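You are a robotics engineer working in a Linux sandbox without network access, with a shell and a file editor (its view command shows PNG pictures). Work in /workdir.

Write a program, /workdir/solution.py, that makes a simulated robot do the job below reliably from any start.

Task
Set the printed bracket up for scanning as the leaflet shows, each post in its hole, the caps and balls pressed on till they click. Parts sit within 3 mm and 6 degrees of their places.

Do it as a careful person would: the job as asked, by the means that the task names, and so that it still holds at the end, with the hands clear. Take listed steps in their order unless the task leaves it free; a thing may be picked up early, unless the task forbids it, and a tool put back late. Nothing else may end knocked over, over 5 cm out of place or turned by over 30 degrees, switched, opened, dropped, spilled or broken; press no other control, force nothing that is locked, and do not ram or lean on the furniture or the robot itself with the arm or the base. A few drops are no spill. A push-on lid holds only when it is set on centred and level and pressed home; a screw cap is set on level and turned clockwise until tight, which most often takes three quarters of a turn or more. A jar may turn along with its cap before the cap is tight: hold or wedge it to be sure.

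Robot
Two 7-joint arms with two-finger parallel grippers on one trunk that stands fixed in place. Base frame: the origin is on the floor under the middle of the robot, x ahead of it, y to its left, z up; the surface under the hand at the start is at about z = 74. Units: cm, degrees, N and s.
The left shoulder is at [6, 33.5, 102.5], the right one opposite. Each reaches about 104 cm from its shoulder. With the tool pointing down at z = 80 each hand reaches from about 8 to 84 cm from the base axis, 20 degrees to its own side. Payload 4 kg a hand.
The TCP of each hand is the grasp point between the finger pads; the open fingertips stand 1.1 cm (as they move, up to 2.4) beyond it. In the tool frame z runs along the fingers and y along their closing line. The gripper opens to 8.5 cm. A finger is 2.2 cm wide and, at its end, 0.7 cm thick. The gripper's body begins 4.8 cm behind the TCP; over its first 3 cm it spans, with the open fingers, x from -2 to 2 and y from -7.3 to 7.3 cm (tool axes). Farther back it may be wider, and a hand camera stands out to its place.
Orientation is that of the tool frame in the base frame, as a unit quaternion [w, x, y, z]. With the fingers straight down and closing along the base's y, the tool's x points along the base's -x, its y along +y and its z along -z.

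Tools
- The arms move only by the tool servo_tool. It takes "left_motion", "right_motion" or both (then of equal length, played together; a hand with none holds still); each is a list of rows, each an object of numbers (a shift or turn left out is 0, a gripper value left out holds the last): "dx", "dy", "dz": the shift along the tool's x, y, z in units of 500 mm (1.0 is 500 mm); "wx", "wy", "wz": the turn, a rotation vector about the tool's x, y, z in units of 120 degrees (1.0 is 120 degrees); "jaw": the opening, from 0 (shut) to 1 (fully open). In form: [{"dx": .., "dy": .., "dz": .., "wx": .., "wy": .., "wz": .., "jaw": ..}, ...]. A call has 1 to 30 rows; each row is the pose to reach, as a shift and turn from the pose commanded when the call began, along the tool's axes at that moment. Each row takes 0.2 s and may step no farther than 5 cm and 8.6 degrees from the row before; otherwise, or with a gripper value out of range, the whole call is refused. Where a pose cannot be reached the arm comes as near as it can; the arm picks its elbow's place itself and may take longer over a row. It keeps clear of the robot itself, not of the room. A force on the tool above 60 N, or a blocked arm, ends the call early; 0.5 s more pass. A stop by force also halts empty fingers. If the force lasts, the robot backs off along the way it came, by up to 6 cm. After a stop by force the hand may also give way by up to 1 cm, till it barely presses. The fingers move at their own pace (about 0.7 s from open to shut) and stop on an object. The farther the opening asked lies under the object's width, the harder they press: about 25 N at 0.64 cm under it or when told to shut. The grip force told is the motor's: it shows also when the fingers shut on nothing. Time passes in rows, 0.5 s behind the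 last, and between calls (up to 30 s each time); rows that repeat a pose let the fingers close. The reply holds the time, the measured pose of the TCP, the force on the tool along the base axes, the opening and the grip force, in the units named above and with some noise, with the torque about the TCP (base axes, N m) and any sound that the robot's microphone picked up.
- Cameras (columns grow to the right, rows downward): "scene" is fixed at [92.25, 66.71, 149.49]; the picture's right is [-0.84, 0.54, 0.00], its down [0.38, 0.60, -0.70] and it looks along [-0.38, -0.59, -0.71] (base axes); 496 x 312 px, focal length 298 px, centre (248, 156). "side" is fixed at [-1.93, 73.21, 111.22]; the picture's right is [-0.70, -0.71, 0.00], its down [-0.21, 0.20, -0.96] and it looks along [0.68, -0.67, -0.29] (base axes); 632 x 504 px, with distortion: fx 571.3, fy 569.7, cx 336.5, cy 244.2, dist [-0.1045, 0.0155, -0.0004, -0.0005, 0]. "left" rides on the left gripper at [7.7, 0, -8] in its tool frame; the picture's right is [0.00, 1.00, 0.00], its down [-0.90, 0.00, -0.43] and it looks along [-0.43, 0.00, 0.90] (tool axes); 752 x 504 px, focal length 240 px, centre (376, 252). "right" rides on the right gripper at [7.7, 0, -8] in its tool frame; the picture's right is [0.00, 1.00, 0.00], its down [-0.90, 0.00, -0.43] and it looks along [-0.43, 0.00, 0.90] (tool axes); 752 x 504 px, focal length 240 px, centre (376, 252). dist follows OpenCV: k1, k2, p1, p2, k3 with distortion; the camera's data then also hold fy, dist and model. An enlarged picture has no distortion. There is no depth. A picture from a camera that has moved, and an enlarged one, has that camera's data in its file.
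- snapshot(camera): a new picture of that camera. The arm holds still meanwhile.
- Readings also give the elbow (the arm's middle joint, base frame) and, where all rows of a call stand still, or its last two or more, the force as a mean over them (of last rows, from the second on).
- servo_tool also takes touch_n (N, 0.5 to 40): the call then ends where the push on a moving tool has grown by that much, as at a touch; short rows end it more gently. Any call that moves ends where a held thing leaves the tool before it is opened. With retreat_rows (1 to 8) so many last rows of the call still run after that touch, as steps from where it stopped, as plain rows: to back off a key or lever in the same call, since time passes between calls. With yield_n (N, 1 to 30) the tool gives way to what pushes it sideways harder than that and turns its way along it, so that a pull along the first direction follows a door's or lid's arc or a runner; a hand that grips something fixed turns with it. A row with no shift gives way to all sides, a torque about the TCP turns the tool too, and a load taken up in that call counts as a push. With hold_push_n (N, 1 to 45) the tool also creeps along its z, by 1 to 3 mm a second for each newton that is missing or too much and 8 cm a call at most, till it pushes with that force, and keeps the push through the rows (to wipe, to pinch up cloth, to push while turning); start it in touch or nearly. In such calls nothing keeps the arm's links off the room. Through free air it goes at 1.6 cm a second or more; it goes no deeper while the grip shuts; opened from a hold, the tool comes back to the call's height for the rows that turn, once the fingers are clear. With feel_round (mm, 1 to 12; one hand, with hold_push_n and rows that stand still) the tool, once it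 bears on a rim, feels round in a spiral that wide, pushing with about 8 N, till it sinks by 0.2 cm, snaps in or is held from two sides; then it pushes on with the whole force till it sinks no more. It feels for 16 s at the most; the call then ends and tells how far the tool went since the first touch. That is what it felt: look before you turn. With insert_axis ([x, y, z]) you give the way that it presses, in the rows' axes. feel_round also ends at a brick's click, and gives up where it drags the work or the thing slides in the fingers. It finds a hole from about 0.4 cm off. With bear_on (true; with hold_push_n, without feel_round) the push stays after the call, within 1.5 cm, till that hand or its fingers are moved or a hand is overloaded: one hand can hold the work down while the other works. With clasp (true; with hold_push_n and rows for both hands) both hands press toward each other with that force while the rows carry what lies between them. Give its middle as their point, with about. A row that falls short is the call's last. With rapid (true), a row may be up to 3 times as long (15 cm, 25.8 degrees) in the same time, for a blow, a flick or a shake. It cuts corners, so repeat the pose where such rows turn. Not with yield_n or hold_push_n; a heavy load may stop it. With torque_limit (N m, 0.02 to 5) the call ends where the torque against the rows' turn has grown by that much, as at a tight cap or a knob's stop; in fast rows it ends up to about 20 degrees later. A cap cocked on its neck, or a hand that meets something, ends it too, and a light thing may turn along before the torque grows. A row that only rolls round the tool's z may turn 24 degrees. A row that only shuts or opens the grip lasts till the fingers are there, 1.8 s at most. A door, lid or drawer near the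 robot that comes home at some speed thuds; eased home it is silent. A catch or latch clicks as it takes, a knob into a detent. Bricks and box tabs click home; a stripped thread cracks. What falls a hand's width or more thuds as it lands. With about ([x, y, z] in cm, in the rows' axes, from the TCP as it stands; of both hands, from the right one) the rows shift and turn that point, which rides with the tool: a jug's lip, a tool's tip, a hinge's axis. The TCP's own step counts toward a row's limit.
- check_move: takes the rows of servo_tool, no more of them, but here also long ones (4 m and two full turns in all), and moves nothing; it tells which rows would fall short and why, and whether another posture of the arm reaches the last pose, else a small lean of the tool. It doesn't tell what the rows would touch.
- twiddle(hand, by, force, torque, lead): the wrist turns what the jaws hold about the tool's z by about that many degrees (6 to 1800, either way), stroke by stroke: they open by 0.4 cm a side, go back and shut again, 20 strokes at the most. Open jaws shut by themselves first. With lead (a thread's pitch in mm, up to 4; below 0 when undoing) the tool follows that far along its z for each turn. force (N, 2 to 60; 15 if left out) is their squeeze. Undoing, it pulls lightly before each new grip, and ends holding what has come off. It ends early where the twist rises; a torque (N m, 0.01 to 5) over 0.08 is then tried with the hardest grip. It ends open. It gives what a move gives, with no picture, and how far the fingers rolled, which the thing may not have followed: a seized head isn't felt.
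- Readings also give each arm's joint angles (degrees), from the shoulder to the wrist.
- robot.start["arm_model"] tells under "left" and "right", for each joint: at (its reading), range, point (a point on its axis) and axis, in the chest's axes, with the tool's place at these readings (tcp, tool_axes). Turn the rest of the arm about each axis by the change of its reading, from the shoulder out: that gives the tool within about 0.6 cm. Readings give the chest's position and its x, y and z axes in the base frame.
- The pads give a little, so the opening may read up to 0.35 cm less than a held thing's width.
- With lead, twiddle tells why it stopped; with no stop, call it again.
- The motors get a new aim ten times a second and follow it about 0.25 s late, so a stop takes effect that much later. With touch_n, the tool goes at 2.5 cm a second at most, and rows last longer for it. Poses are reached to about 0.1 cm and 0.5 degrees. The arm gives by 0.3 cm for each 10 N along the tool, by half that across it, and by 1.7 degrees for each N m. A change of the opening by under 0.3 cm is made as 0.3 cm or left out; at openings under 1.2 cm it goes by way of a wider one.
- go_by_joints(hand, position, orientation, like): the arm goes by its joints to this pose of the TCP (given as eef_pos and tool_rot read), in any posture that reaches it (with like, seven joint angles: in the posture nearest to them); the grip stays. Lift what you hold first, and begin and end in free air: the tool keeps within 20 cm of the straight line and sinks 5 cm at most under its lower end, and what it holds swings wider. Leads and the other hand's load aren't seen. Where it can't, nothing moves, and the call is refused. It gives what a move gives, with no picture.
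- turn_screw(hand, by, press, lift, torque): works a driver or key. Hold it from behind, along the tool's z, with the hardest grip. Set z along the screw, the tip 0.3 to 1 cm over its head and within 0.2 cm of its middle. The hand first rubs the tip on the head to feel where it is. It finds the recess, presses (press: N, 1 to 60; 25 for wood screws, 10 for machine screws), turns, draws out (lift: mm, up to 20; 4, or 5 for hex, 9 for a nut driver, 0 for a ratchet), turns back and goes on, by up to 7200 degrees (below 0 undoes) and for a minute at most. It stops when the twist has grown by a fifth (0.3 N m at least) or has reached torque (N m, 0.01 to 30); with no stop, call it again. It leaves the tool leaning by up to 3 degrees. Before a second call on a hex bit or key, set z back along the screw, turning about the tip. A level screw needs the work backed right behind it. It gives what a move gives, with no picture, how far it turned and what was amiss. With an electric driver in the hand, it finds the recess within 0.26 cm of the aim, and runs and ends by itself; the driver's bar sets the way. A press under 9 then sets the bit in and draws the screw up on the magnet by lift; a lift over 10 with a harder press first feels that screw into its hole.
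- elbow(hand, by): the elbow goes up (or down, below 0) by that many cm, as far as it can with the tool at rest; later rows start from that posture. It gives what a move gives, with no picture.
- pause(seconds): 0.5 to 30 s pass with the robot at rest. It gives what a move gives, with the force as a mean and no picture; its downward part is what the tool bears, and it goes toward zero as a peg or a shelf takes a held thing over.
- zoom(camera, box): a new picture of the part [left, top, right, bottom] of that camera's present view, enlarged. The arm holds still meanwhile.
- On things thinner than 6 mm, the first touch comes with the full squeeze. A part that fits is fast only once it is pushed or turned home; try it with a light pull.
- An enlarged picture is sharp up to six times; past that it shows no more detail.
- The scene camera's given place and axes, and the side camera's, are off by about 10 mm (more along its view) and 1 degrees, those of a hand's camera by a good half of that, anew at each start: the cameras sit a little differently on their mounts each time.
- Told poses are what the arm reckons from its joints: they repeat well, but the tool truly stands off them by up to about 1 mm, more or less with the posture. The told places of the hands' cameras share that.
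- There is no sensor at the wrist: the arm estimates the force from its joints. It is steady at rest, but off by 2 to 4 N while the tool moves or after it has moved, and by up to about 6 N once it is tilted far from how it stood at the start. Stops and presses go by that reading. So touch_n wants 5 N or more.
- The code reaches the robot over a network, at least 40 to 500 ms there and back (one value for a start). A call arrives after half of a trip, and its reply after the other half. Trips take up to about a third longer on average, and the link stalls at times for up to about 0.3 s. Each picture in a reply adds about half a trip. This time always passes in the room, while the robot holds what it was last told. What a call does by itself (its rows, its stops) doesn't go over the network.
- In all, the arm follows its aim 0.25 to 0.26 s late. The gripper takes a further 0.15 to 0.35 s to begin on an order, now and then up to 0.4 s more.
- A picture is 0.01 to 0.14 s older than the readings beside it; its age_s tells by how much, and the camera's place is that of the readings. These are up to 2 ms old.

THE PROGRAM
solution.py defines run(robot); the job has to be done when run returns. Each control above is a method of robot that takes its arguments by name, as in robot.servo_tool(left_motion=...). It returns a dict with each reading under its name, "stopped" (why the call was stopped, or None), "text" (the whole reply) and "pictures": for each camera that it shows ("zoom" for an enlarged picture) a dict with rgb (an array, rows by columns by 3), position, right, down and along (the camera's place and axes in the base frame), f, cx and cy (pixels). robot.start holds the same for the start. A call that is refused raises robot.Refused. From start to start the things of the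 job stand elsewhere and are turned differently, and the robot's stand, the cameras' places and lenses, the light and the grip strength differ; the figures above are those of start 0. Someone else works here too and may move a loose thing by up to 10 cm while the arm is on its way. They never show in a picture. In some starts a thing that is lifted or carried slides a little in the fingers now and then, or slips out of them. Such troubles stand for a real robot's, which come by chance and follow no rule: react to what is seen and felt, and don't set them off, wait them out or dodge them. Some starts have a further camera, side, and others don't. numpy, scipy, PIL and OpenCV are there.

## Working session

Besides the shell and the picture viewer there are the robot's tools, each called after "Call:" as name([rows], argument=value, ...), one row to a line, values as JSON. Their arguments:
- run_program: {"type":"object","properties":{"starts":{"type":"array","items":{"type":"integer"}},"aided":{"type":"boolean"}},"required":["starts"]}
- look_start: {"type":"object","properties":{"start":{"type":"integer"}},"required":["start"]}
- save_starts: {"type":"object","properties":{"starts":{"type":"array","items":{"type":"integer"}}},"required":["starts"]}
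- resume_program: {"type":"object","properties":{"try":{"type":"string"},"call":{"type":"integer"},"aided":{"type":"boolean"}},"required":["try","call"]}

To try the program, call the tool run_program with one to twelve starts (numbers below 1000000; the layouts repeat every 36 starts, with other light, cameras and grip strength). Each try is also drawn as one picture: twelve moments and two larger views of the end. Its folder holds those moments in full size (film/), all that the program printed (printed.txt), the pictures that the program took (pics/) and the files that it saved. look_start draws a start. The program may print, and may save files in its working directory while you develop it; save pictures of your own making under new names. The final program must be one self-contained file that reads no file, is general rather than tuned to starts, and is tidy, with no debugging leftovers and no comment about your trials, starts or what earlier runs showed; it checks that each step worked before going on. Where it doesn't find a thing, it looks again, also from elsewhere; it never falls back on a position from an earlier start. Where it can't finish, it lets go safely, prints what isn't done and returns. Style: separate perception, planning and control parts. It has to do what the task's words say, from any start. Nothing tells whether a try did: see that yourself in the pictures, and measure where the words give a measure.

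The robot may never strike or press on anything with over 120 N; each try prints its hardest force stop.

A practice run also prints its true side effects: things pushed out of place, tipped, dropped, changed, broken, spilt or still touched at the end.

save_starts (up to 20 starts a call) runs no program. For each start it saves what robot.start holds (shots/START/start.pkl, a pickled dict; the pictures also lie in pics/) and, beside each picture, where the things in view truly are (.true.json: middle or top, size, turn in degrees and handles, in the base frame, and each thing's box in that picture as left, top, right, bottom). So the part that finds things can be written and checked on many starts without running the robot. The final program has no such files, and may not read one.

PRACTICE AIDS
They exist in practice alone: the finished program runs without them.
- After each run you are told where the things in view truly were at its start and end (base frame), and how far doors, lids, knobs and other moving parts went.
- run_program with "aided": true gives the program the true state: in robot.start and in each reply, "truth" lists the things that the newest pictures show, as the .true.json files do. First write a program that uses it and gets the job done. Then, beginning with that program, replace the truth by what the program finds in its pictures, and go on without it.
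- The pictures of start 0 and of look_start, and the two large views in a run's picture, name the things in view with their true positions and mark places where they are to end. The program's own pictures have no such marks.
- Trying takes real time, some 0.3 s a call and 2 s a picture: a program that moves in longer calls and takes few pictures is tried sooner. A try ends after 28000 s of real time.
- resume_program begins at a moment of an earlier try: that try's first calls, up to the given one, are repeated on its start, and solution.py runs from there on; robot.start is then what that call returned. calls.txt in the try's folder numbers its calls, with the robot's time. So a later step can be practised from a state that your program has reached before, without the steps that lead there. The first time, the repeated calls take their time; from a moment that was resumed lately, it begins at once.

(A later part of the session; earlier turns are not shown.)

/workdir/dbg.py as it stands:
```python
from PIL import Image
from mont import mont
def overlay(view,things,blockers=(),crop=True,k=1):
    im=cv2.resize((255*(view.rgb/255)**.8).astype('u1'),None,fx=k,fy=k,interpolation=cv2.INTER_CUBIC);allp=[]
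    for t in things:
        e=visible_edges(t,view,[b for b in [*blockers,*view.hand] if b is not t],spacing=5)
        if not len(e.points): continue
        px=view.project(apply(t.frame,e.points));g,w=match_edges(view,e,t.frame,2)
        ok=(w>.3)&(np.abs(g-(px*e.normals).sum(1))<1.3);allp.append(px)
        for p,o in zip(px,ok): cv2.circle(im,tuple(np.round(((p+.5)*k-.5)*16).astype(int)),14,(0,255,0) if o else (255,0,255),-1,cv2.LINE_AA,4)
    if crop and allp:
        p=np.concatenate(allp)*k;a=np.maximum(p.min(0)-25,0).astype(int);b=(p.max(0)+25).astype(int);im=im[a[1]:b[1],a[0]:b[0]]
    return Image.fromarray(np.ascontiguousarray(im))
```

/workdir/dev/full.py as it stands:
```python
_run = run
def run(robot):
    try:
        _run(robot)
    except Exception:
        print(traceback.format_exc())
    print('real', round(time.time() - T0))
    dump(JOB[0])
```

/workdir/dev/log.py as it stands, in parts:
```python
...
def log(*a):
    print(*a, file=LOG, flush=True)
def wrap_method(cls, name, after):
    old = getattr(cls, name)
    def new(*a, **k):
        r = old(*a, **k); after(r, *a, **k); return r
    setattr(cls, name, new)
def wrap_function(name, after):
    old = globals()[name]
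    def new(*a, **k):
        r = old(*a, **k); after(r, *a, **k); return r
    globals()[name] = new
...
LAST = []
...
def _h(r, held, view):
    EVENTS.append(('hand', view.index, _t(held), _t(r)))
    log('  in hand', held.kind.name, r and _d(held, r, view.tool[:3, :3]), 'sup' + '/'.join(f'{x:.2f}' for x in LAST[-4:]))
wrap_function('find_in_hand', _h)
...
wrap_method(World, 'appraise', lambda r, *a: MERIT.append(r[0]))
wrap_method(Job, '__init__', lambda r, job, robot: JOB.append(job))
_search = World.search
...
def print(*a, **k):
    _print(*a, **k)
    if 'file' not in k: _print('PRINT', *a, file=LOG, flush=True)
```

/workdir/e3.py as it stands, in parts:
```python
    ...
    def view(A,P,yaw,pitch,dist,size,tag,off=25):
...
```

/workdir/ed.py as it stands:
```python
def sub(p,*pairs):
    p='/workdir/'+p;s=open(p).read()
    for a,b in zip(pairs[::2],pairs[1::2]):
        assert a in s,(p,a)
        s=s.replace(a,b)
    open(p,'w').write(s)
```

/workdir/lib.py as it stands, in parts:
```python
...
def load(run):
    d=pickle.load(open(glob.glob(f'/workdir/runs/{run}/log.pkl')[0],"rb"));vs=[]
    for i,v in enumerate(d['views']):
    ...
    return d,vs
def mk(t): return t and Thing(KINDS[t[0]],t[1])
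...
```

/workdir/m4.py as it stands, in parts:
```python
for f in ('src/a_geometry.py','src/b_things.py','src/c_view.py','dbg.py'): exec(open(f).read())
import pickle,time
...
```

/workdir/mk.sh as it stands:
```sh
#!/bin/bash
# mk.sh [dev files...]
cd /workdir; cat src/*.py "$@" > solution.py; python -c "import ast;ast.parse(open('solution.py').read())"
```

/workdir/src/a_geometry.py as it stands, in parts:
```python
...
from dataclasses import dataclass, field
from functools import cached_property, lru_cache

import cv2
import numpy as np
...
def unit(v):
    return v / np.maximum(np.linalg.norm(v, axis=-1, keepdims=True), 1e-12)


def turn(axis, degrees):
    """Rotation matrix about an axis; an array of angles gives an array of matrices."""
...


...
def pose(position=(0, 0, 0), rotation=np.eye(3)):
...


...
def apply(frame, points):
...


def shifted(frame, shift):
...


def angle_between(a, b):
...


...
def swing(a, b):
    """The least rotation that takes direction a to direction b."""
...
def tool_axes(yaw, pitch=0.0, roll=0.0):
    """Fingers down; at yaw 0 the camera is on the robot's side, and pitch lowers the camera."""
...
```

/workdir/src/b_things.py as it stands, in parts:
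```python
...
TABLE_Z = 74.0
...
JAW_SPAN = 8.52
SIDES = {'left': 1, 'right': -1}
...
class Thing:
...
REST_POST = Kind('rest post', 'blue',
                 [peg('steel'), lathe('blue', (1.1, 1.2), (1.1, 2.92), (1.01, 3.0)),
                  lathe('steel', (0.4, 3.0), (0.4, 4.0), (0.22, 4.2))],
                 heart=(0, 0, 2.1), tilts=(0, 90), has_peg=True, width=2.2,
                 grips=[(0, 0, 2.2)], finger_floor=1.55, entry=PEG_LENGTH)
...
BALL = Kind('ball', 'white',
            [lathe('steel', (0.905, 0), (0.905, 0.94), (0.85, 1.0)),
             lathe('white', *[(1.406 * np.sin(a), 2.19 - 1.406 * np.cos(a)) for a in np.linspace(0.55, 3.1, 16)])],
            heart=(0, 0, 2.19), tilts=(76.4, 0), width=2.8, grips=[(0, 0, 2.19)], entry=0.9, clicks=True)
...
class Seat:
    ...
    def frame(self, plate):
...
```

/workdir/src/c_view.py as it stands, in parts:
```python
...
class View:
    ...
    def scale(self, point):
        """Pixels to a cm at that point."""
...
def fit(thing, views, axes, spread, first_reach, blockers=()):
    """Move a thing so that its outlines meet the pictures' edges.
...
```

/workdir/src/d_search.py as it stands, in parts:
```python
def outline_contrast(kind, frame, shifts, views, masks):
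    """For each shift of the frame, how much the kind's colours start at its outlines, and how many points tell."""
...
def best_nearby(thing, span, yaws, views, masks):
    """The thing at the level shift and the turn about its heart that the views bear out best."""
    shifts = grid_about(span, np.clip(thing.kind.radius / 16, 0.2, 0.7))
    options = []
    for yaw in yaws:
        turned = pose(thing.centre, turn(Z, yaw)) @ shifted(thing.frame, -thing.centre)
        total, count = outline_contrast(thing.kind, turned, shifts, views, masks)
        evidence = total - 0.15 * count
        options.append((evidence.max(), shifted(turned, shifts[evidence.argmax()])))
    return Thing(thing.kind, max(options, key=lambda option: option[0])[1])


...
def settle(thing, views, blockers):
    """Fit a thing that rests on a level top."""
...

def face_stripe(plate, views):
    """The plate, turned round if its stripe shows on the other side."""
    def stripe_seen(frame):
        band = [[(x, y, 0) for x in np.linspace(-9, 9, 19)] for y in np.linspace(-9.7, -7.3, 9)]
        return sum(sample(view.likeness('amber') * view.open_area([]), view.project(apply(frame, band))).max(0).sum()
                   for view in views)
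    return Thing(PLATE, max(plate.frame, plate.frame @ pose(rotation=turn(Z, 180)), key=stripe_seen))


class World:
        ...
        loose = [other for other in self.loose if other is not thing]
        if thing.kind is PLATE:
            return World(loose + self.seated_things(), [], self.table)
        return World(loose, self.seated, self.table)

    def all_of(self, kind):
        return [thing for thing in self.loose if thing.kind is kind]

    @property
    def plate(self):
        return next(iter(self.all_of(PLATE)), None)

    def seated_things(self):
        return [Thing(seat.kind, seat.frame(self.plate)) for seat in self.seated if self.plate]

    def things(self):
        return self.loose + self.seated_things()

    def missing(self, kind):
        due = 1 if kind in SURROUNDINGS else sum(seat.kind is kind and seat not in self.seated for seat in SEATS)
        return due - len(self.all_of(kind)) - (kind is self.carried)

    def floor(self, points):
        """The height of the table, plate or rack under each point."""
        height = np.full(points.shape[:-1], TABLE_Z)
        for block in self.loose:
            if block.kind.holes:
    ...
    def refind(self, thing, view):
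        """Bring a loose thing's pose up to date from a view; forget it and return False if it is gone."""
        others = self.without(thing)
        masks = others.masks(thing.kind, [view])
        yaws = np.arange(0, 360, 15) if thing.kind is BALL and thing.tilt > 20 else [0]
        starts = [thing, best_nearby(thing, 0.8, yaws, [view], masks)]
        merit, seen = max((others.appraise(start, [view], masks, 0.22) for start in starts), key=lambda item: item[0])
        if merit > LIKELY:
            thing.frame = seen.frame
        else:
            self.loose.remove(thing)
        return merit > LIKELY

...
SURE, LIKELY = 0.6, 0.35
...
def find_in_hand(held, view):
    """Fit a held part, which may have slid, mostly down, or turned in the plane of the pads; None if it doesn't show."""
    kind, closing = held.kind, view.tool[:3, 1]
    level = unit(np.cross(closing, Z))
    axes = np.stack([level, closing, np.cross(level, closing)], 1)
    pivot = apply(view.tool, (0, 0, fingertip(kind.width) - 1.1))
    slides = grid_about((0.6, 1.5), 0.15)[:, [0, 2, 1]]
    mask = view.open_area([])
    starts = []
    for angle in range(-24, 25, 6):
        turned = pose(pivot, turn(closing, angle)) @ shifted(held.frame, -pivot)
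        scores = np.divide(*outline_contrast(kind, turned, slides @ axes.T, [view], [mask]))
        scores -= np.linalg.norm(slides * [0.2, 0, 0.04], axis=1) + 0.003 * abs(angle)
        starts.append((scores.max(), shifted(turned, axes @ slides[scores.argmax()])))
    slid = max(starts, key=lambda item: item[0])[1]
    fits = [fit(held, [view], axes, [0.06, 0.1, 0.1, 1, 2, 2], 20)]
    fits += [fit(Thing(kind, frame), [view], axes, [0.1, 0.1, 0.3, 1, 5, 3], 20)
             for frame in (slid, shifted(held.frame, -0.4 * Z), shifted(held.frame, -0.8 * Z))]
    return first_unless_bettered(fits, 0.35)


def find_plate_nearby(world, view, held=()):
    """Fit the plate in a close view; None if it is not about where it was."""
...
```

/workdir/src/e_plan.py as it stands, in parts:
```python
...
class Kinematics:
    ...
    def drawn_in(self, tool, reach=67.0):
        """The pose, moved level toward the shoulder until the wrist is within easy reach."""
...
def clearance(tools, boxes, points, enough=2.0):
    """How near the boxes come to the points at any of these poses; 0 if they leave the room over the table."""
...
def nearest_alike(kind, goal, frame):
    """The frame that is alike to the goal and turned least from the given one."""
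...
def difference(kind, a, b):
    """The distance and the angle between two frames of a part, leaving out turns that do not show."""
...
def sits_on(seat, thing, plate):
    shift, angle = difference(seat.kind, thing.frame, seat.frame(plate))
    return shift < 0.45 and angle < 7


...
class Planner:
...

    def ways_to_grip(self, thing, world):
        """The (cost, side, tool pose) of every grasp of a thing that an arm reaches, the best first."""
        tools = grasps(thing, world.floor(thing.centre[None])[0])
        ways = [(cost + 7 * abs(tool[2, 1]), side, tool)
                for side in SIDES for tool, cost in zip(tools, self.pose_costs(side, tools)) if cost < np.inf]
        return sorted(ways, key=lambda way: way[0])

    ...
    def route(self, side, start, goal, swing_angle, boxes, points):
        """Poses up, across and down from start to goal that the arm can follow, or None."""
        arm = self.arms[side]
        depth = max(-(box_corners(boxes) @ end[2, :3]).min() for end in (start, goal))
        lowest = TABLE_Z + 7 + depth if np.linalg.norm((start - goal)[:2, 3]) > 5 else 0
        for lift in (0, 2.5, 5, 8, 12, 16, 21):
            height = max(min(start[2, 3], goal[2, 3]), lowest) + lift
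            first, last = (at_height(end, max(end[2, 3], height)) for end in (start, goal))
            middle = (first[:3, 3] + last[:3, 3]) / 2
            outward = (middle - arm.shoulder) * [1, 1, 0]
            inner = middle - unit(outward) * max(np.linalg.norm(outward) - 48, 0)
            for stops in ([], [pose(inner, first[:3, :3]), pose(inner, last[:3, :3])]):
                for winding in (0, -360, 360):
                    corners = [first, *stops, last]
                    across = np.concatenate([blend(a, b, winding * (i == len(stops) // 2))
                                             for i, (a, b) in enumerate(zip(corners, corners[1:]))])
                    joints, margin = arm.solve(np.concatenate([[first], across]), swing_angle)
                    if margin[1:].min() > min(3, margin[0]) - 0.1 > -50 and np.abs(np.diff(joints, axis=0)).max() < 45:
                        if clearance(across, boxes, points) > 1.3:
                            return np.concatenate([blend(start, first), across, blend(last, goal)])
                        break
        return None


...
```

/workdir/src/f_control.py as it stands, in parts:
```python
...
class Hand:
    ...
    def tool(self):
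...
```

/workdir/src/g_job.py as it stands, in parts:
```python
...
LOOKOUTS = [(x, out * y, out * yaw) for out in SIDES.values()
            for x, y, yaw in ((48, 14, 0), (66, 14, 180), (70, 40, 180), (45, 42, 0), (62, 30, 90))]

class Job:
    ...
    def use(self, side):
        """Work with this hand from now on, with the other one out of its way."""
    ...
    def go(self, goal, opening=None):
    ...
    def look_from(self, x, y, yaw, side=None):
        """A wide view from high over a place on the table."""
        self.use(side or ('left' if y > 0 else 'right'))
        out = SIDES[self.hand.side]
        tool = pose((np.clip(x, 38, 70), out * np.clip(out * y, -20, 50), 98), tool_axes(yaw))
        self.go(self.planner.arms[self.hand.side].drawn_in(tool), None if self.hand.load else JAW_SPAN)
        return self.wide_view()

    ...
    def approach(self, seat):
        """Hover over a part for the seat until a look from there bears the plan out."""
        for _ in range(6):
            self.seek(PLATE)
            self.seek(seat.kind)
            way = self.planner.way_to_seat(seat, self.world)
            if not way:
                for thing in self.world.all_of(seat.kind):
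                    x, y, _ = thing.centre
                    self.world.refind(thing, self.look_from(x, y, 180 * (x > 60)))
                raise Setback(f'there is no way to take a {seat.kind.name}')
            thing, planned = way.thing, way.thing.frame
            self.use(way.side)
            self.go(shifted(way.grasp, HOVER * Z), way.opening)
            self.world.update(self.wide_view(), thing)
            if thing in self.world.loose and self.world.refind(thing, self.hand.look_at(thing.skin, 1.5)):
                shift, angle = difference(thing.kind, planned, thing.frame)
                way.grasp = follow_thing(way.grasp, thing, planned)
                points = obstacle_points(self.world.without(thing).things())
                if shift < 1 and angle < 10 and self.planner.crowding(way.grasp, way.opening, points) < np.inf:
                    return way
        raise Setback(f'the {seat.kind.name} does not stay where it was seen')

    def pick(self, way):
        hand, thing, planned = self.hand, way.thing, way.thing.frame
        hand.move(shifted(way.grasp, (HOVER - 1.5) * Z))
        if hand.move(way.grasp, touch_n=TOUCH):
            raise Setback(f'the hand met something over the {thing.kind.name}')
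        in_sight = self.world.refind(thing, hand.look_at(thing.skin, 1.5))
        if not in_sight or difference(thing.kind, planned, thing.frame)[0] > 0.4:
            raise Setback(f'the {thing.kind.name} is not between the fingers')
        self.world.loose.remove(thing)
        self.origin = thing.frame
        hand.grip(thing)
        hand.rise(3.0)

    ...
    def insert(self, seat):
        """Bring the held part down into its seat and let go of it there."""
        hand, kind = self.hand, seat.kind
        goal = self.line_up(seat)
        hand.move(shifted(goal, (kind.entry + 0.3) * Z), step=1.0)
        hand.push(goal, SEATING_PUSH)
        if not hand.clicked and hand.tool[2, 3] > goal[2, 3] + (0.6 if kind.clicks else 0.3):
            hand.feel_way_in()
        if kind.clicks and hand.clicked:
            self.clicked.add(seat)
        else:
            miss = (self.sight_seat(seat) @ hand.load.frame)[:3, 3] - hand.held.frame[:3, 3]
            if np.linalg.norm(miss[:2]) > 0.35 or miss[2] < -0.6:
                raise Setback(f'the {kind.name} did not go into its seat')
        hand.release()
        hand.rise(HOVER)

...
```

View /workdir/v/a.png

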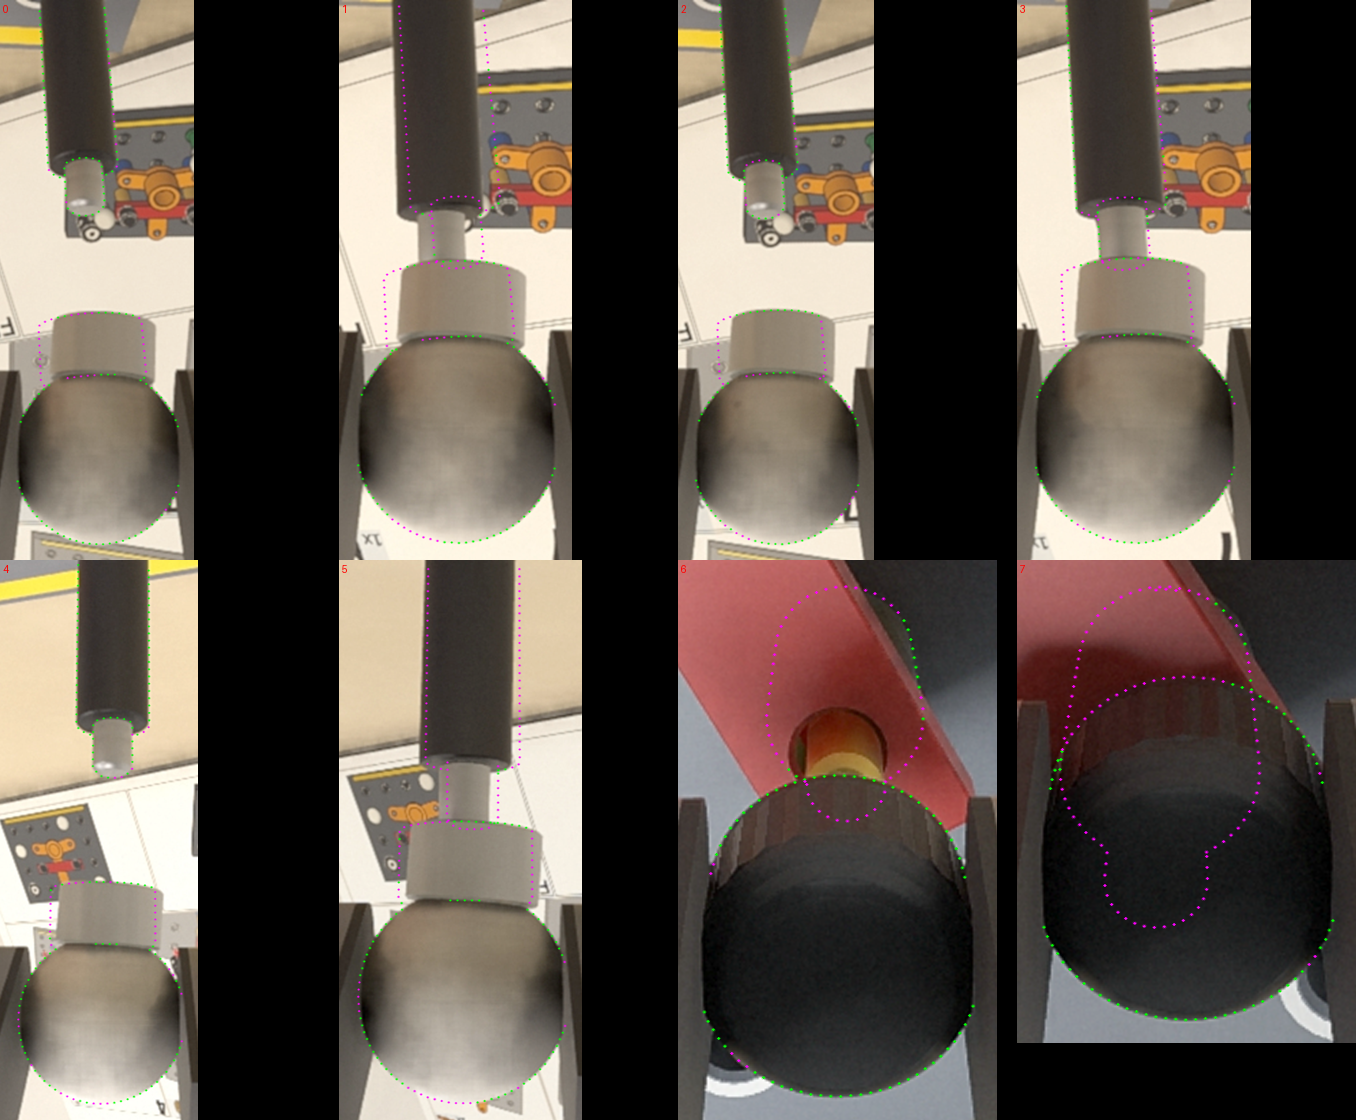

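```bash
cd /workdir && cat > tball.py <<'E'
exec(open('lib.py').read())
for run in sorted(glob.glob('runs/01[23]*')):
    run=run[5:];d,vs=load(run)
    for e in d['events']:
        if e[0]=='hand' and e[2][0]=='ball':
            held=mk(e[2]);v=vs[e[1]];closing=v.tool[:3,1];level=unit(np.cross(closing,Z));axes=np.stack([level,closing,np.cross(level,closing)],1)
            o=[]
            for sp in ([.06,.1,.1,1,2,2],[.06,.1,.1,5,2,5],[.06,.1,.1,6,6,6]):
                t,s=fit(held,[v],axes,sp,20)
                o.append(f"{s:.2f} {axes.T@(t.frame[:3,3]-held.frame[:3,3])}")
            print(run[-2:],e[1],*o,f"{angle_between(v.eye-held.centre,held.frame[:3,2]):.0f}",sep=' | ')
E
python tball.py
```

```text
t0 | 50 | 0.77 [ 0.    0.02 -0.01] | 0.77 [ 0.01  0.02 -0.01] | 0.78 [ 0.01  0.02 -0.01] | 79
t0 | 51 | 0.84 [-0.01  0.01  0.  ] | 0.84 [-0.01  0.01  0.  ] | 0.85 [-0.01  0.01  0.  ] | 79
t0 | 58 | 0.79 [ 0.02  0.01 -0.03] | 0.79 [ 0.02  0.01 -0.03] | 0.80 [ 0.04  0.01 -0.03] | 79
t0 | 67 | 0.86 [-0.02 -0.01 -0.03] | 0.79 [-0.01  0.18 -0.02] | 0.82 [-0.08  0.2  -0.02] | 80
t0 | 68 | 0.83 [-0.03  0.01  0.  ] | 0.82 [-0.03  0.01  0.  ] | 0.83 [-0.06  0.01  0.  ] | 80
t3 | 52 | 0.78 [ 0.02  0.06 -0.02] | 0.79 [ 0.02  0.05 -0.02] | 0.78 [ 0.05  0.05 -0.02] | 87
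t3 | 53 | 0.79 [-0.02 -0.01  0.  ] | 0.78 [-0.02 -0.01  0.  ] | 0.78 [-0.02 -0.01  0.  ] | 86
t3 | 60 | 0.54 [ 0.01  0.13 -0.03] | 0.66 [ 0.03  0.21 -0.03] | 0.67 [ 0.07  0.22 -0.02] | 96
t3 | 69 | 0.70 [-0.02  0.05 -0.03] | 0.71 [-0.03  0.04 -0.03] | 0.69 [-0.11  0.04 -0.02] | 79
t6 | 50 | 0.85 [ 0.03  0.   -0.02] | 0.86 [ 0.03  0.   -0.02] | 0.87 [ 0.04  0.   -0.02] | 79
t6 | 51 | 0.78 [ 0.03 -0.   -0.  ] | 0.78 [ 0.03 -0.   -0.  ] | 0.77 [ 0.05 -0.    0.  ] | 78
t6 | 58 | 0.74 [ 0.03 -0.07 -0.05] | 0.74 [ 0.02 -0.06 -0.05] | 0.75 [ 0.06 -0.06 -0.05] | 95
t6 | 67 | 0.79 [-0.04  0.01  0.  ] | 0.78 [-0.04  0.01  0.  ] | 0.82 [-0.14  0.01  0.  ] | 86
39 | 111 | 0.79 [ 0.    0.01 -0.02] | 0.77 [ 0.    0.01 -0.02] | 0.79 [ 0.03  0.01 -0.01] | 83
39 | 117 | 0.71 [ 0.01  0.02 -0.03] | 0.77 [ 0.01  0.18 -0.03] | 0.78 [ 0.03  0.18 -0.02] | 92
39 | 118 | 0.69 [0.   0.01 0.01] | 0.78 [0.   0.15 0.01] | 0.78 [0.01 0.15 0.01] | 92
39 | 121 | 0.75 [ 0.  0. -0.] | 0.83 [ 0.01  0.15 -0.  ] | 0.82 [0.02 0.15 0.  ] | 92
39 | 132 | 0.69 [-0.    0.01 -0.03] | 0.68 [ 0.    0.   -0.03] | 0.68 [ 0.01  0.   -0.03] | 75
40 | 111 | 0.68 [-0.01 -0.01 -0.02] | 0.69 [-0.01 -0.01 -0.02] | 0.71 [ 0.   -0.01 -0.02] | 78
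40 | 112 | 0.78 [-0.01 -0.    0.  ] | 0.80 [-0.01 -0.    0.  ] | 0.79 [-0. -0.  0.] | 78
40 | 119 | 0.79 [-0.03 -0.02 -0.05] | 0.77 [-0.03 -0.01 -0.05] | 0.78 [-0.02 -0.01 -0.05] | 82
40 | 128 | 0.72 [-0.01 -0.07 -0.02] | 0.71 [-0.01 -0.08 -0.02] | 0.74 [-0.08 -0.08 -0.02] | 83
43 | 109 | 0.77 [ 0.01  0.04 -0.02] | 0.78 [ 0.01  0.04 -0.02] | 0.77 [ 0.05  0.04 -0.02] | 76
43 | 110 | 0.78 [ 0.02  0.   -0.  ] | 0.78 [ 0.02  0.   -0.  ] | 0.78 [0.03 0.   0.  ] | 76
43 | 117 | 0.88 [ 0.01  0.03 -0.04] | 0.88 [ 0.01  0.03 -0.04] | 0.88 [ 0.    0.03 -0.04] | 70
43 | 123 | 0.84 [ 0.02  0.03 -0.02] | 0.84 [ 0.02  0.03 -0.02] | 0.83 [ 0.03  0.03 -0.02] | 84
43 | 124 | 0.83 [ 0. -0.  0.] | 0.82 [ 0. -0.  0.] | 0.82 [ 0. -0.  0.] | 84
44 | 120 | 0.64 [ 0.01 -0.02 -0.04] | 0.73 [ 0.03  0.11 -0.05] | 0.75 [ 0.05  0.12 -0.04] | 96
44 | 126 | 0.71 [-0.   -0.01  0.1 ] | 0.84 [0.02 0.24 0.1 ] | 0.86 [0.08 0.24 0.1 ] | 87
44 | 127 | 0.67 [-0.  0.  0.] | 0.81 [ 0.02  0.25 -0.  ] | 0.82 [0.05 0.25 0.  ] | 87
44 | 130 | 0.73 [0. 0. 0.] | 0.88 [ 0.02  0.25 -0.  ] | 0.85 [ 0.06  0.25 -0.  ] | 87
44 | 131 | 0.72 [-0.   -0.    0.01] | 0.84 [0.01 0.24 0.01] | 0.85 [0.03 0.24 0.01] | 87
44 | 137 | 0.68 [ 0.01 -0.01 -0.02] | 0.75 [ 0.03  0.1  -0.02] | 0.80 [ 0.08  0.11 -0.02] | 96
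44 | 143 | 0.43 [-0.01  0.05  0.  ] | 0.77 [-0.02  0.13 -0.01] | 0.77 [-0.06  0.13 -0.01] | 87
57 | 107 | 0.54 [-0.01 -0.05 -0.01] | 0.75 [ 0.   -0.22 -0.  ] | 0.65 [ 0.07 -0.22 -0.01] | 86
57 | 118 | 0.63 [ 0.02 -0.01  0.  ] | 0.66 [0.01 0.   0.  ] | 0.66 [0. 0. 0.] | 80
57 | 127 | 0.46 [ 0.   -0.13  0.02] | 0.83 [-0.02 -0.2   0.01] | 0.84 [-0.11 -0.2   0.01] | 86
57 | 128 | 0.52 [-0.03 -0.04 -0.01] | 0.82 [-0.02 -0.07 -0.02] | 0.81 [-0.07 -0.07 -0.02] | 86
```

```bash
cd /workdir && cat > e4.py <<'E'
from ed import sub
sub('src/b_things.py','''    @property
    def skin(self):
        return apply(self.frame, self.kind.skin)
''','''    @property
    def skin(self):
        return apply(self.frame, self.kind.skin)

    def turned(self, axis, degrees):
        """The same thing, turned about an axis through its heart."""
        return Thing(self.kind, pose(self.centre, turn(axis, degrees)) @ shifted(self.frame, -self.centre))

    def end_for_end(self):
        return self.turned(self.frame[:3, 1], 180)
''')
sub('src/d_search.py','''        turned = pose(thing.centre, turn(Z, yaw)) @ shifted(thing.frame, -thing.centre)
        total, count = outline_contrast(thing.kind, turned, shifts, views, masks)''','''        turned = thing.turned(Z, yaw).frame
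        total, count = outline_contrast(thing.kind, turned, shifts, views, masks)''',
'''        if merit > LIKELY:
            thing.frame = seen.frame
''','''        if merit > LIKELY:
            thing.frame = right_way_round(seen, view, others.things()).frame
''',
'''def face_stripe(plate, views):''','''def right_way_round(thing, view, blockers):
    """A lying part, turned end for end if a close view bears that out better."""
    if abs(thing.tilt - 90) > 10 or view.scale(thing.centre) < 30:
        return thing
    fits = [settle(start, [view], blockers) for start in (thing, thing.end_for_end())]
    return fits[1][0] if fits[1][1] > fits[0][1] + 0.02 else thing


def face_stripe(plate, views):''',
'''    fits = [fit(held, [view], axes, [0.06, 0.1, 0.1, 1, 2, 2], 20)]
''','''    fits = [fit(held, [view], axes, [0.06, 0.1, 0.1, 1, 2, 2], 20)]
    if kind is BALL:
        rolled = [fit(held.turned(level, angle), [view], axes, [0.06, 0.1, 0.1, 5, 2, 5], 20) for angle in (0, -10, 10)]
        fits = [max(fits + rolled, key=lambda item: item[1])]
    if kind is REST_POST:
        fits.append(fit(held.end_for_end(), [view], axes, [0.06, 0.1, 0.1, 1, 2, 2], 20))
''')
sub('src/e_plan.py','''    shift, angle = difference(seat.kind, thing.frame, seat.frame(plate))
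    return shift < 0.45 and angle < 7
''','''    """Whether no corner of the part is far from where the seat would have it."""
    due = nearest_alike(seat.kind, seat.frame(plate), thing.frame)
    off = np.linalg.norm(apply(thing.frame, seat.kind.corners) - apply(due, seat.kind.corners), axis=1)
    return off.max() < 0.5 and thing.tilt < 7
''')
sub('src/g_job.py','''        """A wide view from high over a place on the table."""
        self.use(side or ('left' if y > 0 else 'right'))
        out = SIDES[self.hand.side]
        tool = pose((np.clip(x, 38, 70), out * np.clip(out * y, -20, 50), 98), tool_axes(yaw))
        self.go(self.planner.arms[self.hand.side].drawn_in(tool), None if self.hand.load else JAW_SPAN)
''','''        """A wide view from high over a place on the table."""
        self.use(side or ('left' if y > 0 else 'right'))
        self.go(self.planner.lookout(self.hand.side, x, y, yaw), None if self.hand.load else JAW_SPAN)
''','(45, 42, 0), (62, 30, 90))]','(45, 42, 0), (62, 30, 90), (92, 32, 0))]',
'''        if not in_sight or difference(thing.kind, planned, thing.frame)[0] > 0.4:
''','''        shift, angle = difference(thing.kind, planned, thing.frame)
        if not in_sight or shift > 0.4 or angle > 15:
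''','np.linalg.norm(miss[:2]) > 0.35','np.linalg.norm(miss[:2]) > 0.6')
sub('src/e_plan.py','''    def ways_to_grip(self''','''    def lookout(self, side, x, y, yaw):
        """A tool pose high over a place on the table, leaning toward it if it lies beyond easy reach."""
        out = SIDES[side]
        tool = pose((np.clip(x, 38, 70), out * np.clip(out * y, -20, 50), TABLE_Z + 24), tool_axes(yaw))
        place = self.arms[side].drawn_in(tool)[:3, 3]
        beyond = ((x, y, 0) - place) * [1, 1, 0]
        return pose(place, swing(-Z, unit(beyond) * max(np.linalg.norm(beyond) - 10, 0) - 24 * Z) @ tool[:3, :3])

    def ways_to_grip(self''',
'''        for lift in (0, 2.5, 5, 8, 12, 16, 21):
''','''        for room, lift in product((1.3, 0.5), (0, 2.5, 5, 8, 12, 16, 21)):
''','clearance(across, boxes, points) > 1.3','clearance(across, boxes, points) > room')
sub('src/a_geometry.py','from functools import cached_property, lru_cache\n','from functools import cached_property, lru_cache\nfrom itertools import product\n')
E
python e4.py; cat > tb2.py <<'E'
exec(open('lib.py').read())
for run in sorted(glob.glob('runs/01[23]*')):
    run=run[5:];d,vs=load(run);out=[]
    for e in d['events']:
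        if e[0]=='hand' and e[2][0] in('ball','rest post'):
            held=mk(e[2]);v=vs[e[1]];t=find_in_hand(held,v);o=mk(e[3])
            dd=t.frame[:3,3]-o.frame[:3,3]
            if np.linalg.norm(dd)>.05: print(run,e[1],held.kind.name,v.tool[:3,:3].T@dd)
        if e[0]=='seat' and e[3]:
            t=mk(e[3]);due=nearest_alike(t.kind,e[2][1],t.frame)
            m=np.linalg.norm(apply(t.frame,t.kind.corners)-apply(due,t.kind.corners),axis=1).max()
            if m>.2: print(run,e[1],'SEAT',t.kind.name,round(m,2))
E
python tb2.py
```

```text
012_start3 60 ball [-0.    0.1   0.01]
013_start36 52 rest post [-2.97  0.11 -2.95]
013_start36 75 SEAT bracket 1.04
013_start36 93 SEAT cap 0.21
013_start36 94 SEAT cap 0.78
013_start36 102 SEAT cap 0.59
013_start36 110 SEAT cap 0.83
013_start36 118 SEAT cap 0.85
013_start36 126 SEAT cap 0.86
013_start36 134 SEAT cap 0.54
013_start39 117 ball [-0.    0.15  0.  ]
013_start39 118 ball [-0.    0.14 -0.  ]
013_start39 121 ball [-0.    0.13  0.  ]
013_start44 120 ball [-0.    0.13  0.02]
013_start44 126 ball [-0.01  0.26  0.02]
013_start44 127 ball [-0.02  0.25  0.02]
013_start44 130 ball [-0.01  0.24  0.01]
013_start44 131 ball [-0.01  0.25  0.01]
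013_start44 137 ball [-0.    0.12  0.02]
013_start44 143 ball [ 0.02  0.07 -0.  ]
013_start57 107 ball [-0.01 -0.17 -0.  ]
013_start57 127 ball [ 0.03 -0.07 -0.01]
```

```bash
cd /workdir && sed -i "s/for x in LAST\[-4:\]/for x in LAST[-5:]/" dev/log.py && python - <<'E'
s=open('dev/log.py').read()
s=s.replace("wrap_method(Job, '__init__'","wrap_function('right_way_round', lambda r, thing, view, b: r is not thing and log('  FLIPPED', LAST[-2:]))\nwrap_method(Job, '__init__'")
open('dev/log.py','w').write(s)
E
./mk.sh dev/log.py dev/full.py; free -m
```

```text
               total        used        free      shared  buff/cache   available
Mem:            3984         351        3303          13         559        3633
Swap:              0           0           0
```

Call:
run_program(starts=[53,56,65,37,38,41])

```text
start 53: the program ran to its end; ended at 888 s after 362 calls; force stops 0; side effects: none; picture: runs/014_start53/film.png
truly, at the start (base frame, cm): hole plate middle [66.8, -0.3, 75.0], turned -75.0 degrees; rest post middle [66.4, 33.9, 76.1], turned 165.0 degrees; rest post middle [45.7, 11.9, 76.1], turned 47.0 degrees; rest post middle [63.8, 28.0, 75.1], turned -108.0 degrees; clamp post middle [72.3, 39.3, 76.9], turned -31.0 degrees; clamp post middle [51.0, 38.4, 76.9], turned -39.0 degrees; printed bracket middle [70.5, 21.7, 75.7], turned -87.0 degrees; clamp strap middle [40.0, -2.4, 74.5], turned 31.0 degrees; long stem middle [53.7, -19.4, 79.2], turned -76.0 degrees; long stem middle [56.0, -28.3, 79.2], turned -76.0 degrees; short stem middle [66.2, -30.5, 76.5], turned -168.0 degrees; target drum middle [44.4, -26.9, 75.9], turned -135.0 degrees; clamp cap middle [41.6, 21.1, 74.8], turned 126.0 degrees; clamp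 cap middle [73.7, 45.1, 74.8], turned -94.0 degrees; reference ball middle [72.7, -37.7, 75.3], turned 62.0 degrees; reference ball middle [73.2, -27.8, 75.3], turned -85.0 degrees
truly, at the end (base frame, cm): hole plate middle [66.8, -0.3, 75.0], turned -75.0 degrees; rest post middle [63.6, 3.2, 76.9], turned 150.0 degrees; rest post middle [65.9, -4.9, 76.9], turned 0.0 degrees; rest post middle [72.8, 1.4, 76.9], turned -147.0 degrees; clamp post middle [67.7, 4.3, 77.7], turned -74.0 degrees; clamp post middle [69.9, -3.8, 77.7], turned -142.0 degrees; printed bracket middle [68.7, 0.3, 79.5], turned -74.0 degrees; clamp strap middle [68.8, 0.2, 79.1], turned -74.0 degrees; long stem middle [70.6, 9.4, 79.4], turned -45.0 degrees; long stem middle [67.0, -9.0, 79.4], turned -91.0 degrees; short stem middle [59.6, 2.1, 77.3], turned -153.0 degrees; target drum middle [75.1, -6.7, 76.7], turned 16.0 degrees; clamp cap middle [69.9, -3.8, 80.4], turned -125.0 degrees; clamp cap middle [67.7, 4.3, 80.4], turned -136.0 degrees; reference ball middle [59.6, 2.1, 80.8], turned 149.0 degrees; reference ball middle [67.0, -9.0, 85.0], turned -106.0 degrees
Setback: the strap is not in the fingers.
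16 of 16 parts are on their seats.
real 1236

start 56: the program ran to its end; ended at 698 s after 335 calls; force stops 0; side effects: none; picture: runs/014_start56/film.png
truly, at the start (base frame, cm): hole plate middle [69.3, 8.8, 75.0], turned -104.0 degrees; rest post middle [65.9, 50.7, 76.1], turned -37.0 degrees; rest post middle [85.2, 11.8, 76.1], turned -157.0 degrees; rest post middle [56.4, 24.1, 75.1], turned -19.0 degrees; clamp post middle [74.2, 46.6, 76.9], turned -27.0 degrees; clamp post middle [41.7, 24.4, 76.9], turned -88.0 degrees; printed bracket middle [75.7, 31.6, 75.7], turned 122.0 degrees; clamp strap middle [68.3, -24.3, 74.5], turned 103.0 degrees; long stem middle [57.5, -10.1, 79.2], turned -90.0 degrees; long stem middle [57.5, -19.3, 79.2], turned -90.0 degrees; short stem middle [53.5, -3.4, 76.5], turned -22.0 degrees; target drum middle [77.1, -15.8, 75.9], turned 147.0 degrees; clamp cap middle [68.5, 57.8, 74.8], turned 8.0 degrees; clamp cap middle [84.8, 45.8, 74.8], turned 164.0 degrees; reference ball middle [47.6, 9.5, 75.3], turned -99.0 degrees; reference ball middle [47.9, -7.1, 75.3], turned -64.0 degrees
truly, at the end (base frame, cm): hole plate middle [69.3, 8.8, 75.0], turned -104.0 degrees; rest post middle [68.3, 13.4, 76.9], turned -52.0 degrees; rest post middle [66.2, 5.2, 76.9], turned -112.0 degrees; rest post middle [75.4, 7.2, 76.9], turned 74.0 degrees; clamp post middle [72.4, 12.4, 77.7], turned -101.0 degrees; clamp post middle [70.3, 4.2, 77.7], turned 168.0 degrees; printed bracket middle [71.2, 8.3, 79.5], turned -105.0 degrees; clamp strap middle [71.3, 8.3, 79.1], turned 76.0 degrees; long stem middle [65.2, 1.2, 79.4], turned -74.0 degrees; long stem middle [77.4, 15.4, 79.4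], turned -44.0 degrees; short stem middle [64.2, 14.4, 77.3], turned 9.0 degrees; target drum middle [73.3, -0.9, 76.7], turned 162.0 degrees; clamp cap middle [72.4, 12.4, 80.4], turned -52.0 degrees; clamp cap middle [70.3, 4.2, 80.4], turned 89.0 degrees; reference ball middle [77.4, 15.4, 85.0], turned -152.0 degrees; reference ball middle [64.2, 14.4, 80.8], turned -106.0 degrees
16 of 16 parts are on their seats.
real 1037

start 65: the program ran to its end; ended at 829 s after 407 calls; force stops 0; side effects: none; picture: runs/014_start65/film.png
truly, at the start (base frame, cm): hole plate middle [53.2, -8.6, 75.0], turned 84.0 degrees; rest post middle [86.2, 20.5, 76.1], turned 14.0 degrees; rest post middle [32.2, 10.1, 76.1], turned -166.0 degrees; rest post middle [71.2, 3.2, 76.1], turned 143.0 degrees; clamp post middle [66.0, 28.7, 76.9], turned -89.0 degrees; clamp post middle [54.7, 28.2, 74.9], turned -11.0 degrees; printed bracket middle [72.0, 15.7, 75.7], turned 38.0 degrees; clamp strap middle [70.5, -30.7, 74.5], turned 87.0 degrees; long stem middle [56.1, -26.2, 79.2], turned -58.0 degrees; long stem middle [60.9, -34.1, 79.2], turned -58.0 degrees; short stem middle [37.9, -21.6, 76.5], turned -11.0 degrees; target drum middle [47.7, -47.9, 75.9], turned -162.0 degrees; clamp cap middle [53.5, 31.9, 74.8], turned 29.0 degrees; clamp cap middle [41.8, 30.4, 74.8], turned -64.0 degrees; reference ball middle [72.1, -9.7, 75.3], turned 143.0 degrees; reference ball middle [34.1, -34.7, 75.3], turned 61.0 degrees
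truly, at the end (base frame, cm): hole plate middle [53.2, -8.6, 75.0], turned 84.0 degrees; rest post middle [47.0, -7.9, 76.9], turned -82.0 degrees; rest post middle [54.8, -13.0, 76.9], turned 126.0 degrees; rest post middle [55.8, -4.7, 76.9], turned 137.0 degrees; clamp post middle [50.7, -12.6, 77.7], turned -155.0 degrees; clamp post middle [51.6, -4.3, 77.7], turned -89.0 degrees; printed bracket middle [51.2, -8.4, 79.5], turned 83.0 degrees; clamp strap middle [51.2, -8.4, 79.1], turned 84.0 degrees; long stem middle [56.2, -0.5, 79.4], turned -35.0 degrees; long stem middle [46.1, -16.3, 79.4], turned -35.0 degrees; short stem middle [59.0, -13.5, 77.3], turned -47.0 degrees; target drum middle [47.9, 0.4, 76.7], turned -109.0 degrees; clamp cap middle [50.7, -12.6, 80.4], turned -67.0 degrees; clamp cap middle [51.6, -4.3, 80.4], turned -131.0 degrees; reference ball middle [56.2, -0.5, 85.0], turned 144.0 degrees; reference ball middle [46.1, -16.3, 85.0], turned 7.0 degrees
Setback: the ball is not in the fingers.
Setback: row 1 steps farther than a row can; nothing moved.
Setback: the ball is not in the fingers.
16 of 16 parts are on their seats.
real 1155

start 37: the program ran to its end; ended at 668 s after 346 calls; force stops 0; side effects: none; picture: runs/014_start37/film.png
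truly, at the start (base frame, cm): hole plate middle [65.6, -7.4, 75.0], turned -83.0 degrees; rest post middle [59.1, 8.4, 76.1], turned -18.0 degrees; rest post middle [51.3, 32.8, 76.1], turned -78.0 degrees; rest post middle [47.2, -1.8, 76.1], turned 125.0 degrees; clamp post middle [80.7, 40.8, 76.9], turned -143.0 degrees; clamp post middle [42.2, 0.3, 76.9], turned 152.0 degrees; printed bracket middle [72.9, 21.5, 75.7], turned -154.0 degrees; clamp strap middle [71.8, -37.0, 74.5], turned 8.0 degrees; long stem middle [56.0, -25.5, 79.2], turned -87.0 degrees; long stem middle [56.4, -34.7, 79.2], turned -87.0 degrees; short stem middle [68.9, -48.9, 76.5], turned 166.0 degrees; target drum middle [67.0, -25.2, 75.9], turned 71.0 degrees; clamp cap middle [79.8, -8.9, 74.8], turned -180.0 degrees; clamp cap middle [65.5, 8.2, 74.8], turned -160.0 degrees; reference ball middle [48.7, -37.3, 75.3], turned 59.0 degrees; reference ball middle [46.3, -9.8, 75.3], turned 177.0 degrees
truly, at the end (base frame, cm): hole plate middle [65.6, -7.4, 75.0], turned -83.0 degrees; rest post middle [63.0, -3.4, 76.9], turned -42.0 degrees; rest post middle [71.8, -6.6, 76.9], turned -162.0 degrees; rest post middle [64.0, -11.8, 76.9], turned 72.0 degrees; clamp post middle [68.2, -11.3, 77.7], turned 178.0 degrees; clamp post middle [67.2, -2.9, 77.7], turned 114.0 degrees; printed bracket middle [67.5, -7.1, 79.5], turned -83.0 degrees; clamp strap middle [67.7, -7.1, 79.1], turned 96.0 degrees; long stem middle [70.9, 1.7, 79.4], turned -10.0 degrees; long stem middle [64.5, -15.9, 79.4], turned -66.0 degrees; short stem middle [58.8, -3.9, 77.3], turned -141.0 degrees; target drum middle [72.8, -15.0, 76.7], turned 78.0 degrees; clamp cap middle [68.2, -11.3, 80.4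], turned 142.0 degrees; clamp cap middle [67.2, -2.9, 80.4], turned 176.0 degrees; reference ball middle [58.8, -3.9, 80.8], turned 128.0 degrees; reference ball middle [64.5, -15.9, 85.0], turned -174.0 degrees
Setback: the ball is not in the fingers.
16 of 16 parts are on their seats.
real 1019

start 38: the program ran to its end; ended at 771 s after 338 calls; force stops 0; side effects: none; picture: runs/014_start38/film.png
truly, at the start (base frame, cm): hole plate middle [40.8, 9.6, 75.0], turned -87.0 degrees; rest post middle [63.4, 40.5, 76.1], turned 14.0 degrees; rest post middle [73.4, 35.3, 76.1], turned 78.0 degrees; rest post middle [65.4, 29.0, 76.1], turned -178.0 degrees; clamp post middle [42.6, 34.1, 76.9], turned 89.0 degrees; clamp post middle [64.4, 13.9, 76.9], turned 71.0 degrees; printed bracket middle [83.9, 49.8, 75.7], turned -176.0 degrees; clamp strap middle [67.5, -22.5, 74.5], turned 75.0 degrees; long stem middle [58.1, -6.8, 79.2], turned -100.0 degrees; long stem middle [56.5, -15.8, 79.2], turned -100.0 degrees; short stem middle [72.6, -4.0, 76.5], turned -137.0 degrees; target drum middle [57.0, 12.9, 75.9], turned -60.0 degrees; clamp cap middle [58.0, 19.6, 74.8], turned -30.0 degrees; clamp cap middle [69.0, 35.0, 74.8], turned -40.0 degrees; reference ball middle [57.8, -26.8, 75.3], turned 56.0 degrees; reference ball middle [54.4, 0.9, 75.3], turned -106.0 degrees
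truly, at the end (base frame, cm): hole plate middle [40.8, 9.6, 75.0], turned -87.0 degrees; rest post middle [47.1, 10.0, 76.9], turned -54.0 degrees; rest post middle [38.9, 5.4, 76.9], turned 36.0 degrees; rest post middle [38.5, 13.7, 76.9], turned -130.0 degrees; clamp post middle [43.1, 5.5, 77.7], turned 47.0 degrees; clamp post middle [42.7, 13.9, 77.7], turned 0.0 degrees; printed bracket middle [42.8, 9.7, 79.5], turned -87.0 degrees; clamp strap middle [42.9, 9.7, 79.1], turned 92.0 degrees; long stem middle [46.6, 18.3, 79.4], turned -83.0 degrees; long stem middle [39.1, 1.2, 79.4], turned -67.0 degrees; short stem middle [34.3, 13.5, 77.3], turned -59.0 degrees; target drum middle [47.5, 1.5, 76.7], turned -88.0 degrees; clamp cap middle [42.7, 13.9, 80.4], turned -72.0 degrees; clamp cap middle [43.1, 5.5, 80.4], turned -96.0 degrees; reference ball middle [39.2, 1.2, 85.0], turned 140.0 degrees; reference ball middle [46.6, 18.3, 85.0], turned -119.0 degrees
Setback: the rest post is not in the fingers.
16 of 16 parts are on their seats.
real 1082

start 41: the program ran to its end; ended at 752 s after 344 calls; force stops 0; side effects: none; picture: runs/014_start41/film.png
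truly, at the start (base frame, cm): hole plate middle [52.3, 1.5, 75.0], turned -4.0 degrees; rest post middle [39.7, 19.2, 76.1], turned 174.0 degrees; rest post middle [72.1, 39.5, 76.1], turned -177.0 degrees; rest post middle [71.2, 23.3, 76.1], turned 115.0 degrees; clamp post middle [67.9, -8.7, 76.9], turned 151.0 degrees; clamp post middle [67.2, 31.7, 76.9], turned -114.0 degrees; printed bracket middle [73.3, 8.1, 75.7], turned -97.0 degrees; clamp strap middle [72.8, -20.1, 74.5], turned 171.0 degrees; long stem middle [55.8, -21.1, 79.2], turned -77.0 degrees; long stem middle [57.8, -30.1, 79.2], turned -77.0 degrees; short stem middle [69.6, -13.0, 76.5], turned 108.0 degrees; target drum middle [60.7, -45.0, 75.9], turned 15.0 degrees; clamp cap middle [35.1, 12.7, 74.8], turned -8.0 degrees; clamp cap middle [34.4, 30.3, 74.8], turned 101.0 degrees; reference ball middle [75.7, -43.2, 75.3], turned 49.0 degrees; reference ball middle [72.5, -26.2, 75.3], turned -90.0 degrees
truly, at the end (base frame, cm): hole plate middle [52.3, 1.5, 75.0], turned -4.0 degrees; rest post middle [52.7, 7.8, 76.9], turned 155.0 degrees; rest post middle [48.0, -0.3, 76.9], turned 135.0 degrees; rest post middle [56.4, -0.8, 76.9], turned 96.0 degrees; clamp post middle [48.3, 3.9, 77.7], turned 162.0 degrees; clamp post middle [56.7, 3.3, 77.7], turned -163.0 degrees; printed bracket middle [52.5, 3.5, 79.5], turned -4.0 degrees; clamp strap middle [52.5, 3.6, 79.1], turned 176.0 degrees; long stem middle [60.5, -1.1, 79.4], turned -66.0 degrees; long stem middle [44.4, 8.3, 79.4], turned -36.0 degrees; short stem middle [47.7, -4.5, 77.3], turned 165.0 degrees; target drum middle [61.1, 7.3, 76.7], turned 71.0 degrees; clamp cap middle [48.3, 3.9, 80.4], turned -26.0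 degrees; clamp cap middle [56.7, 3.3, 80.4], turned 78.0 degrees; reference ball middle [47.7, -4.5, 80.8], turned 144.0 degrees; reference ball middle [44.4, 8.3, 85.0], turned 5.0 degrees
Setback: the cap is not between the fingers.
16 of 16 parts are on their seats.
real 1084
```

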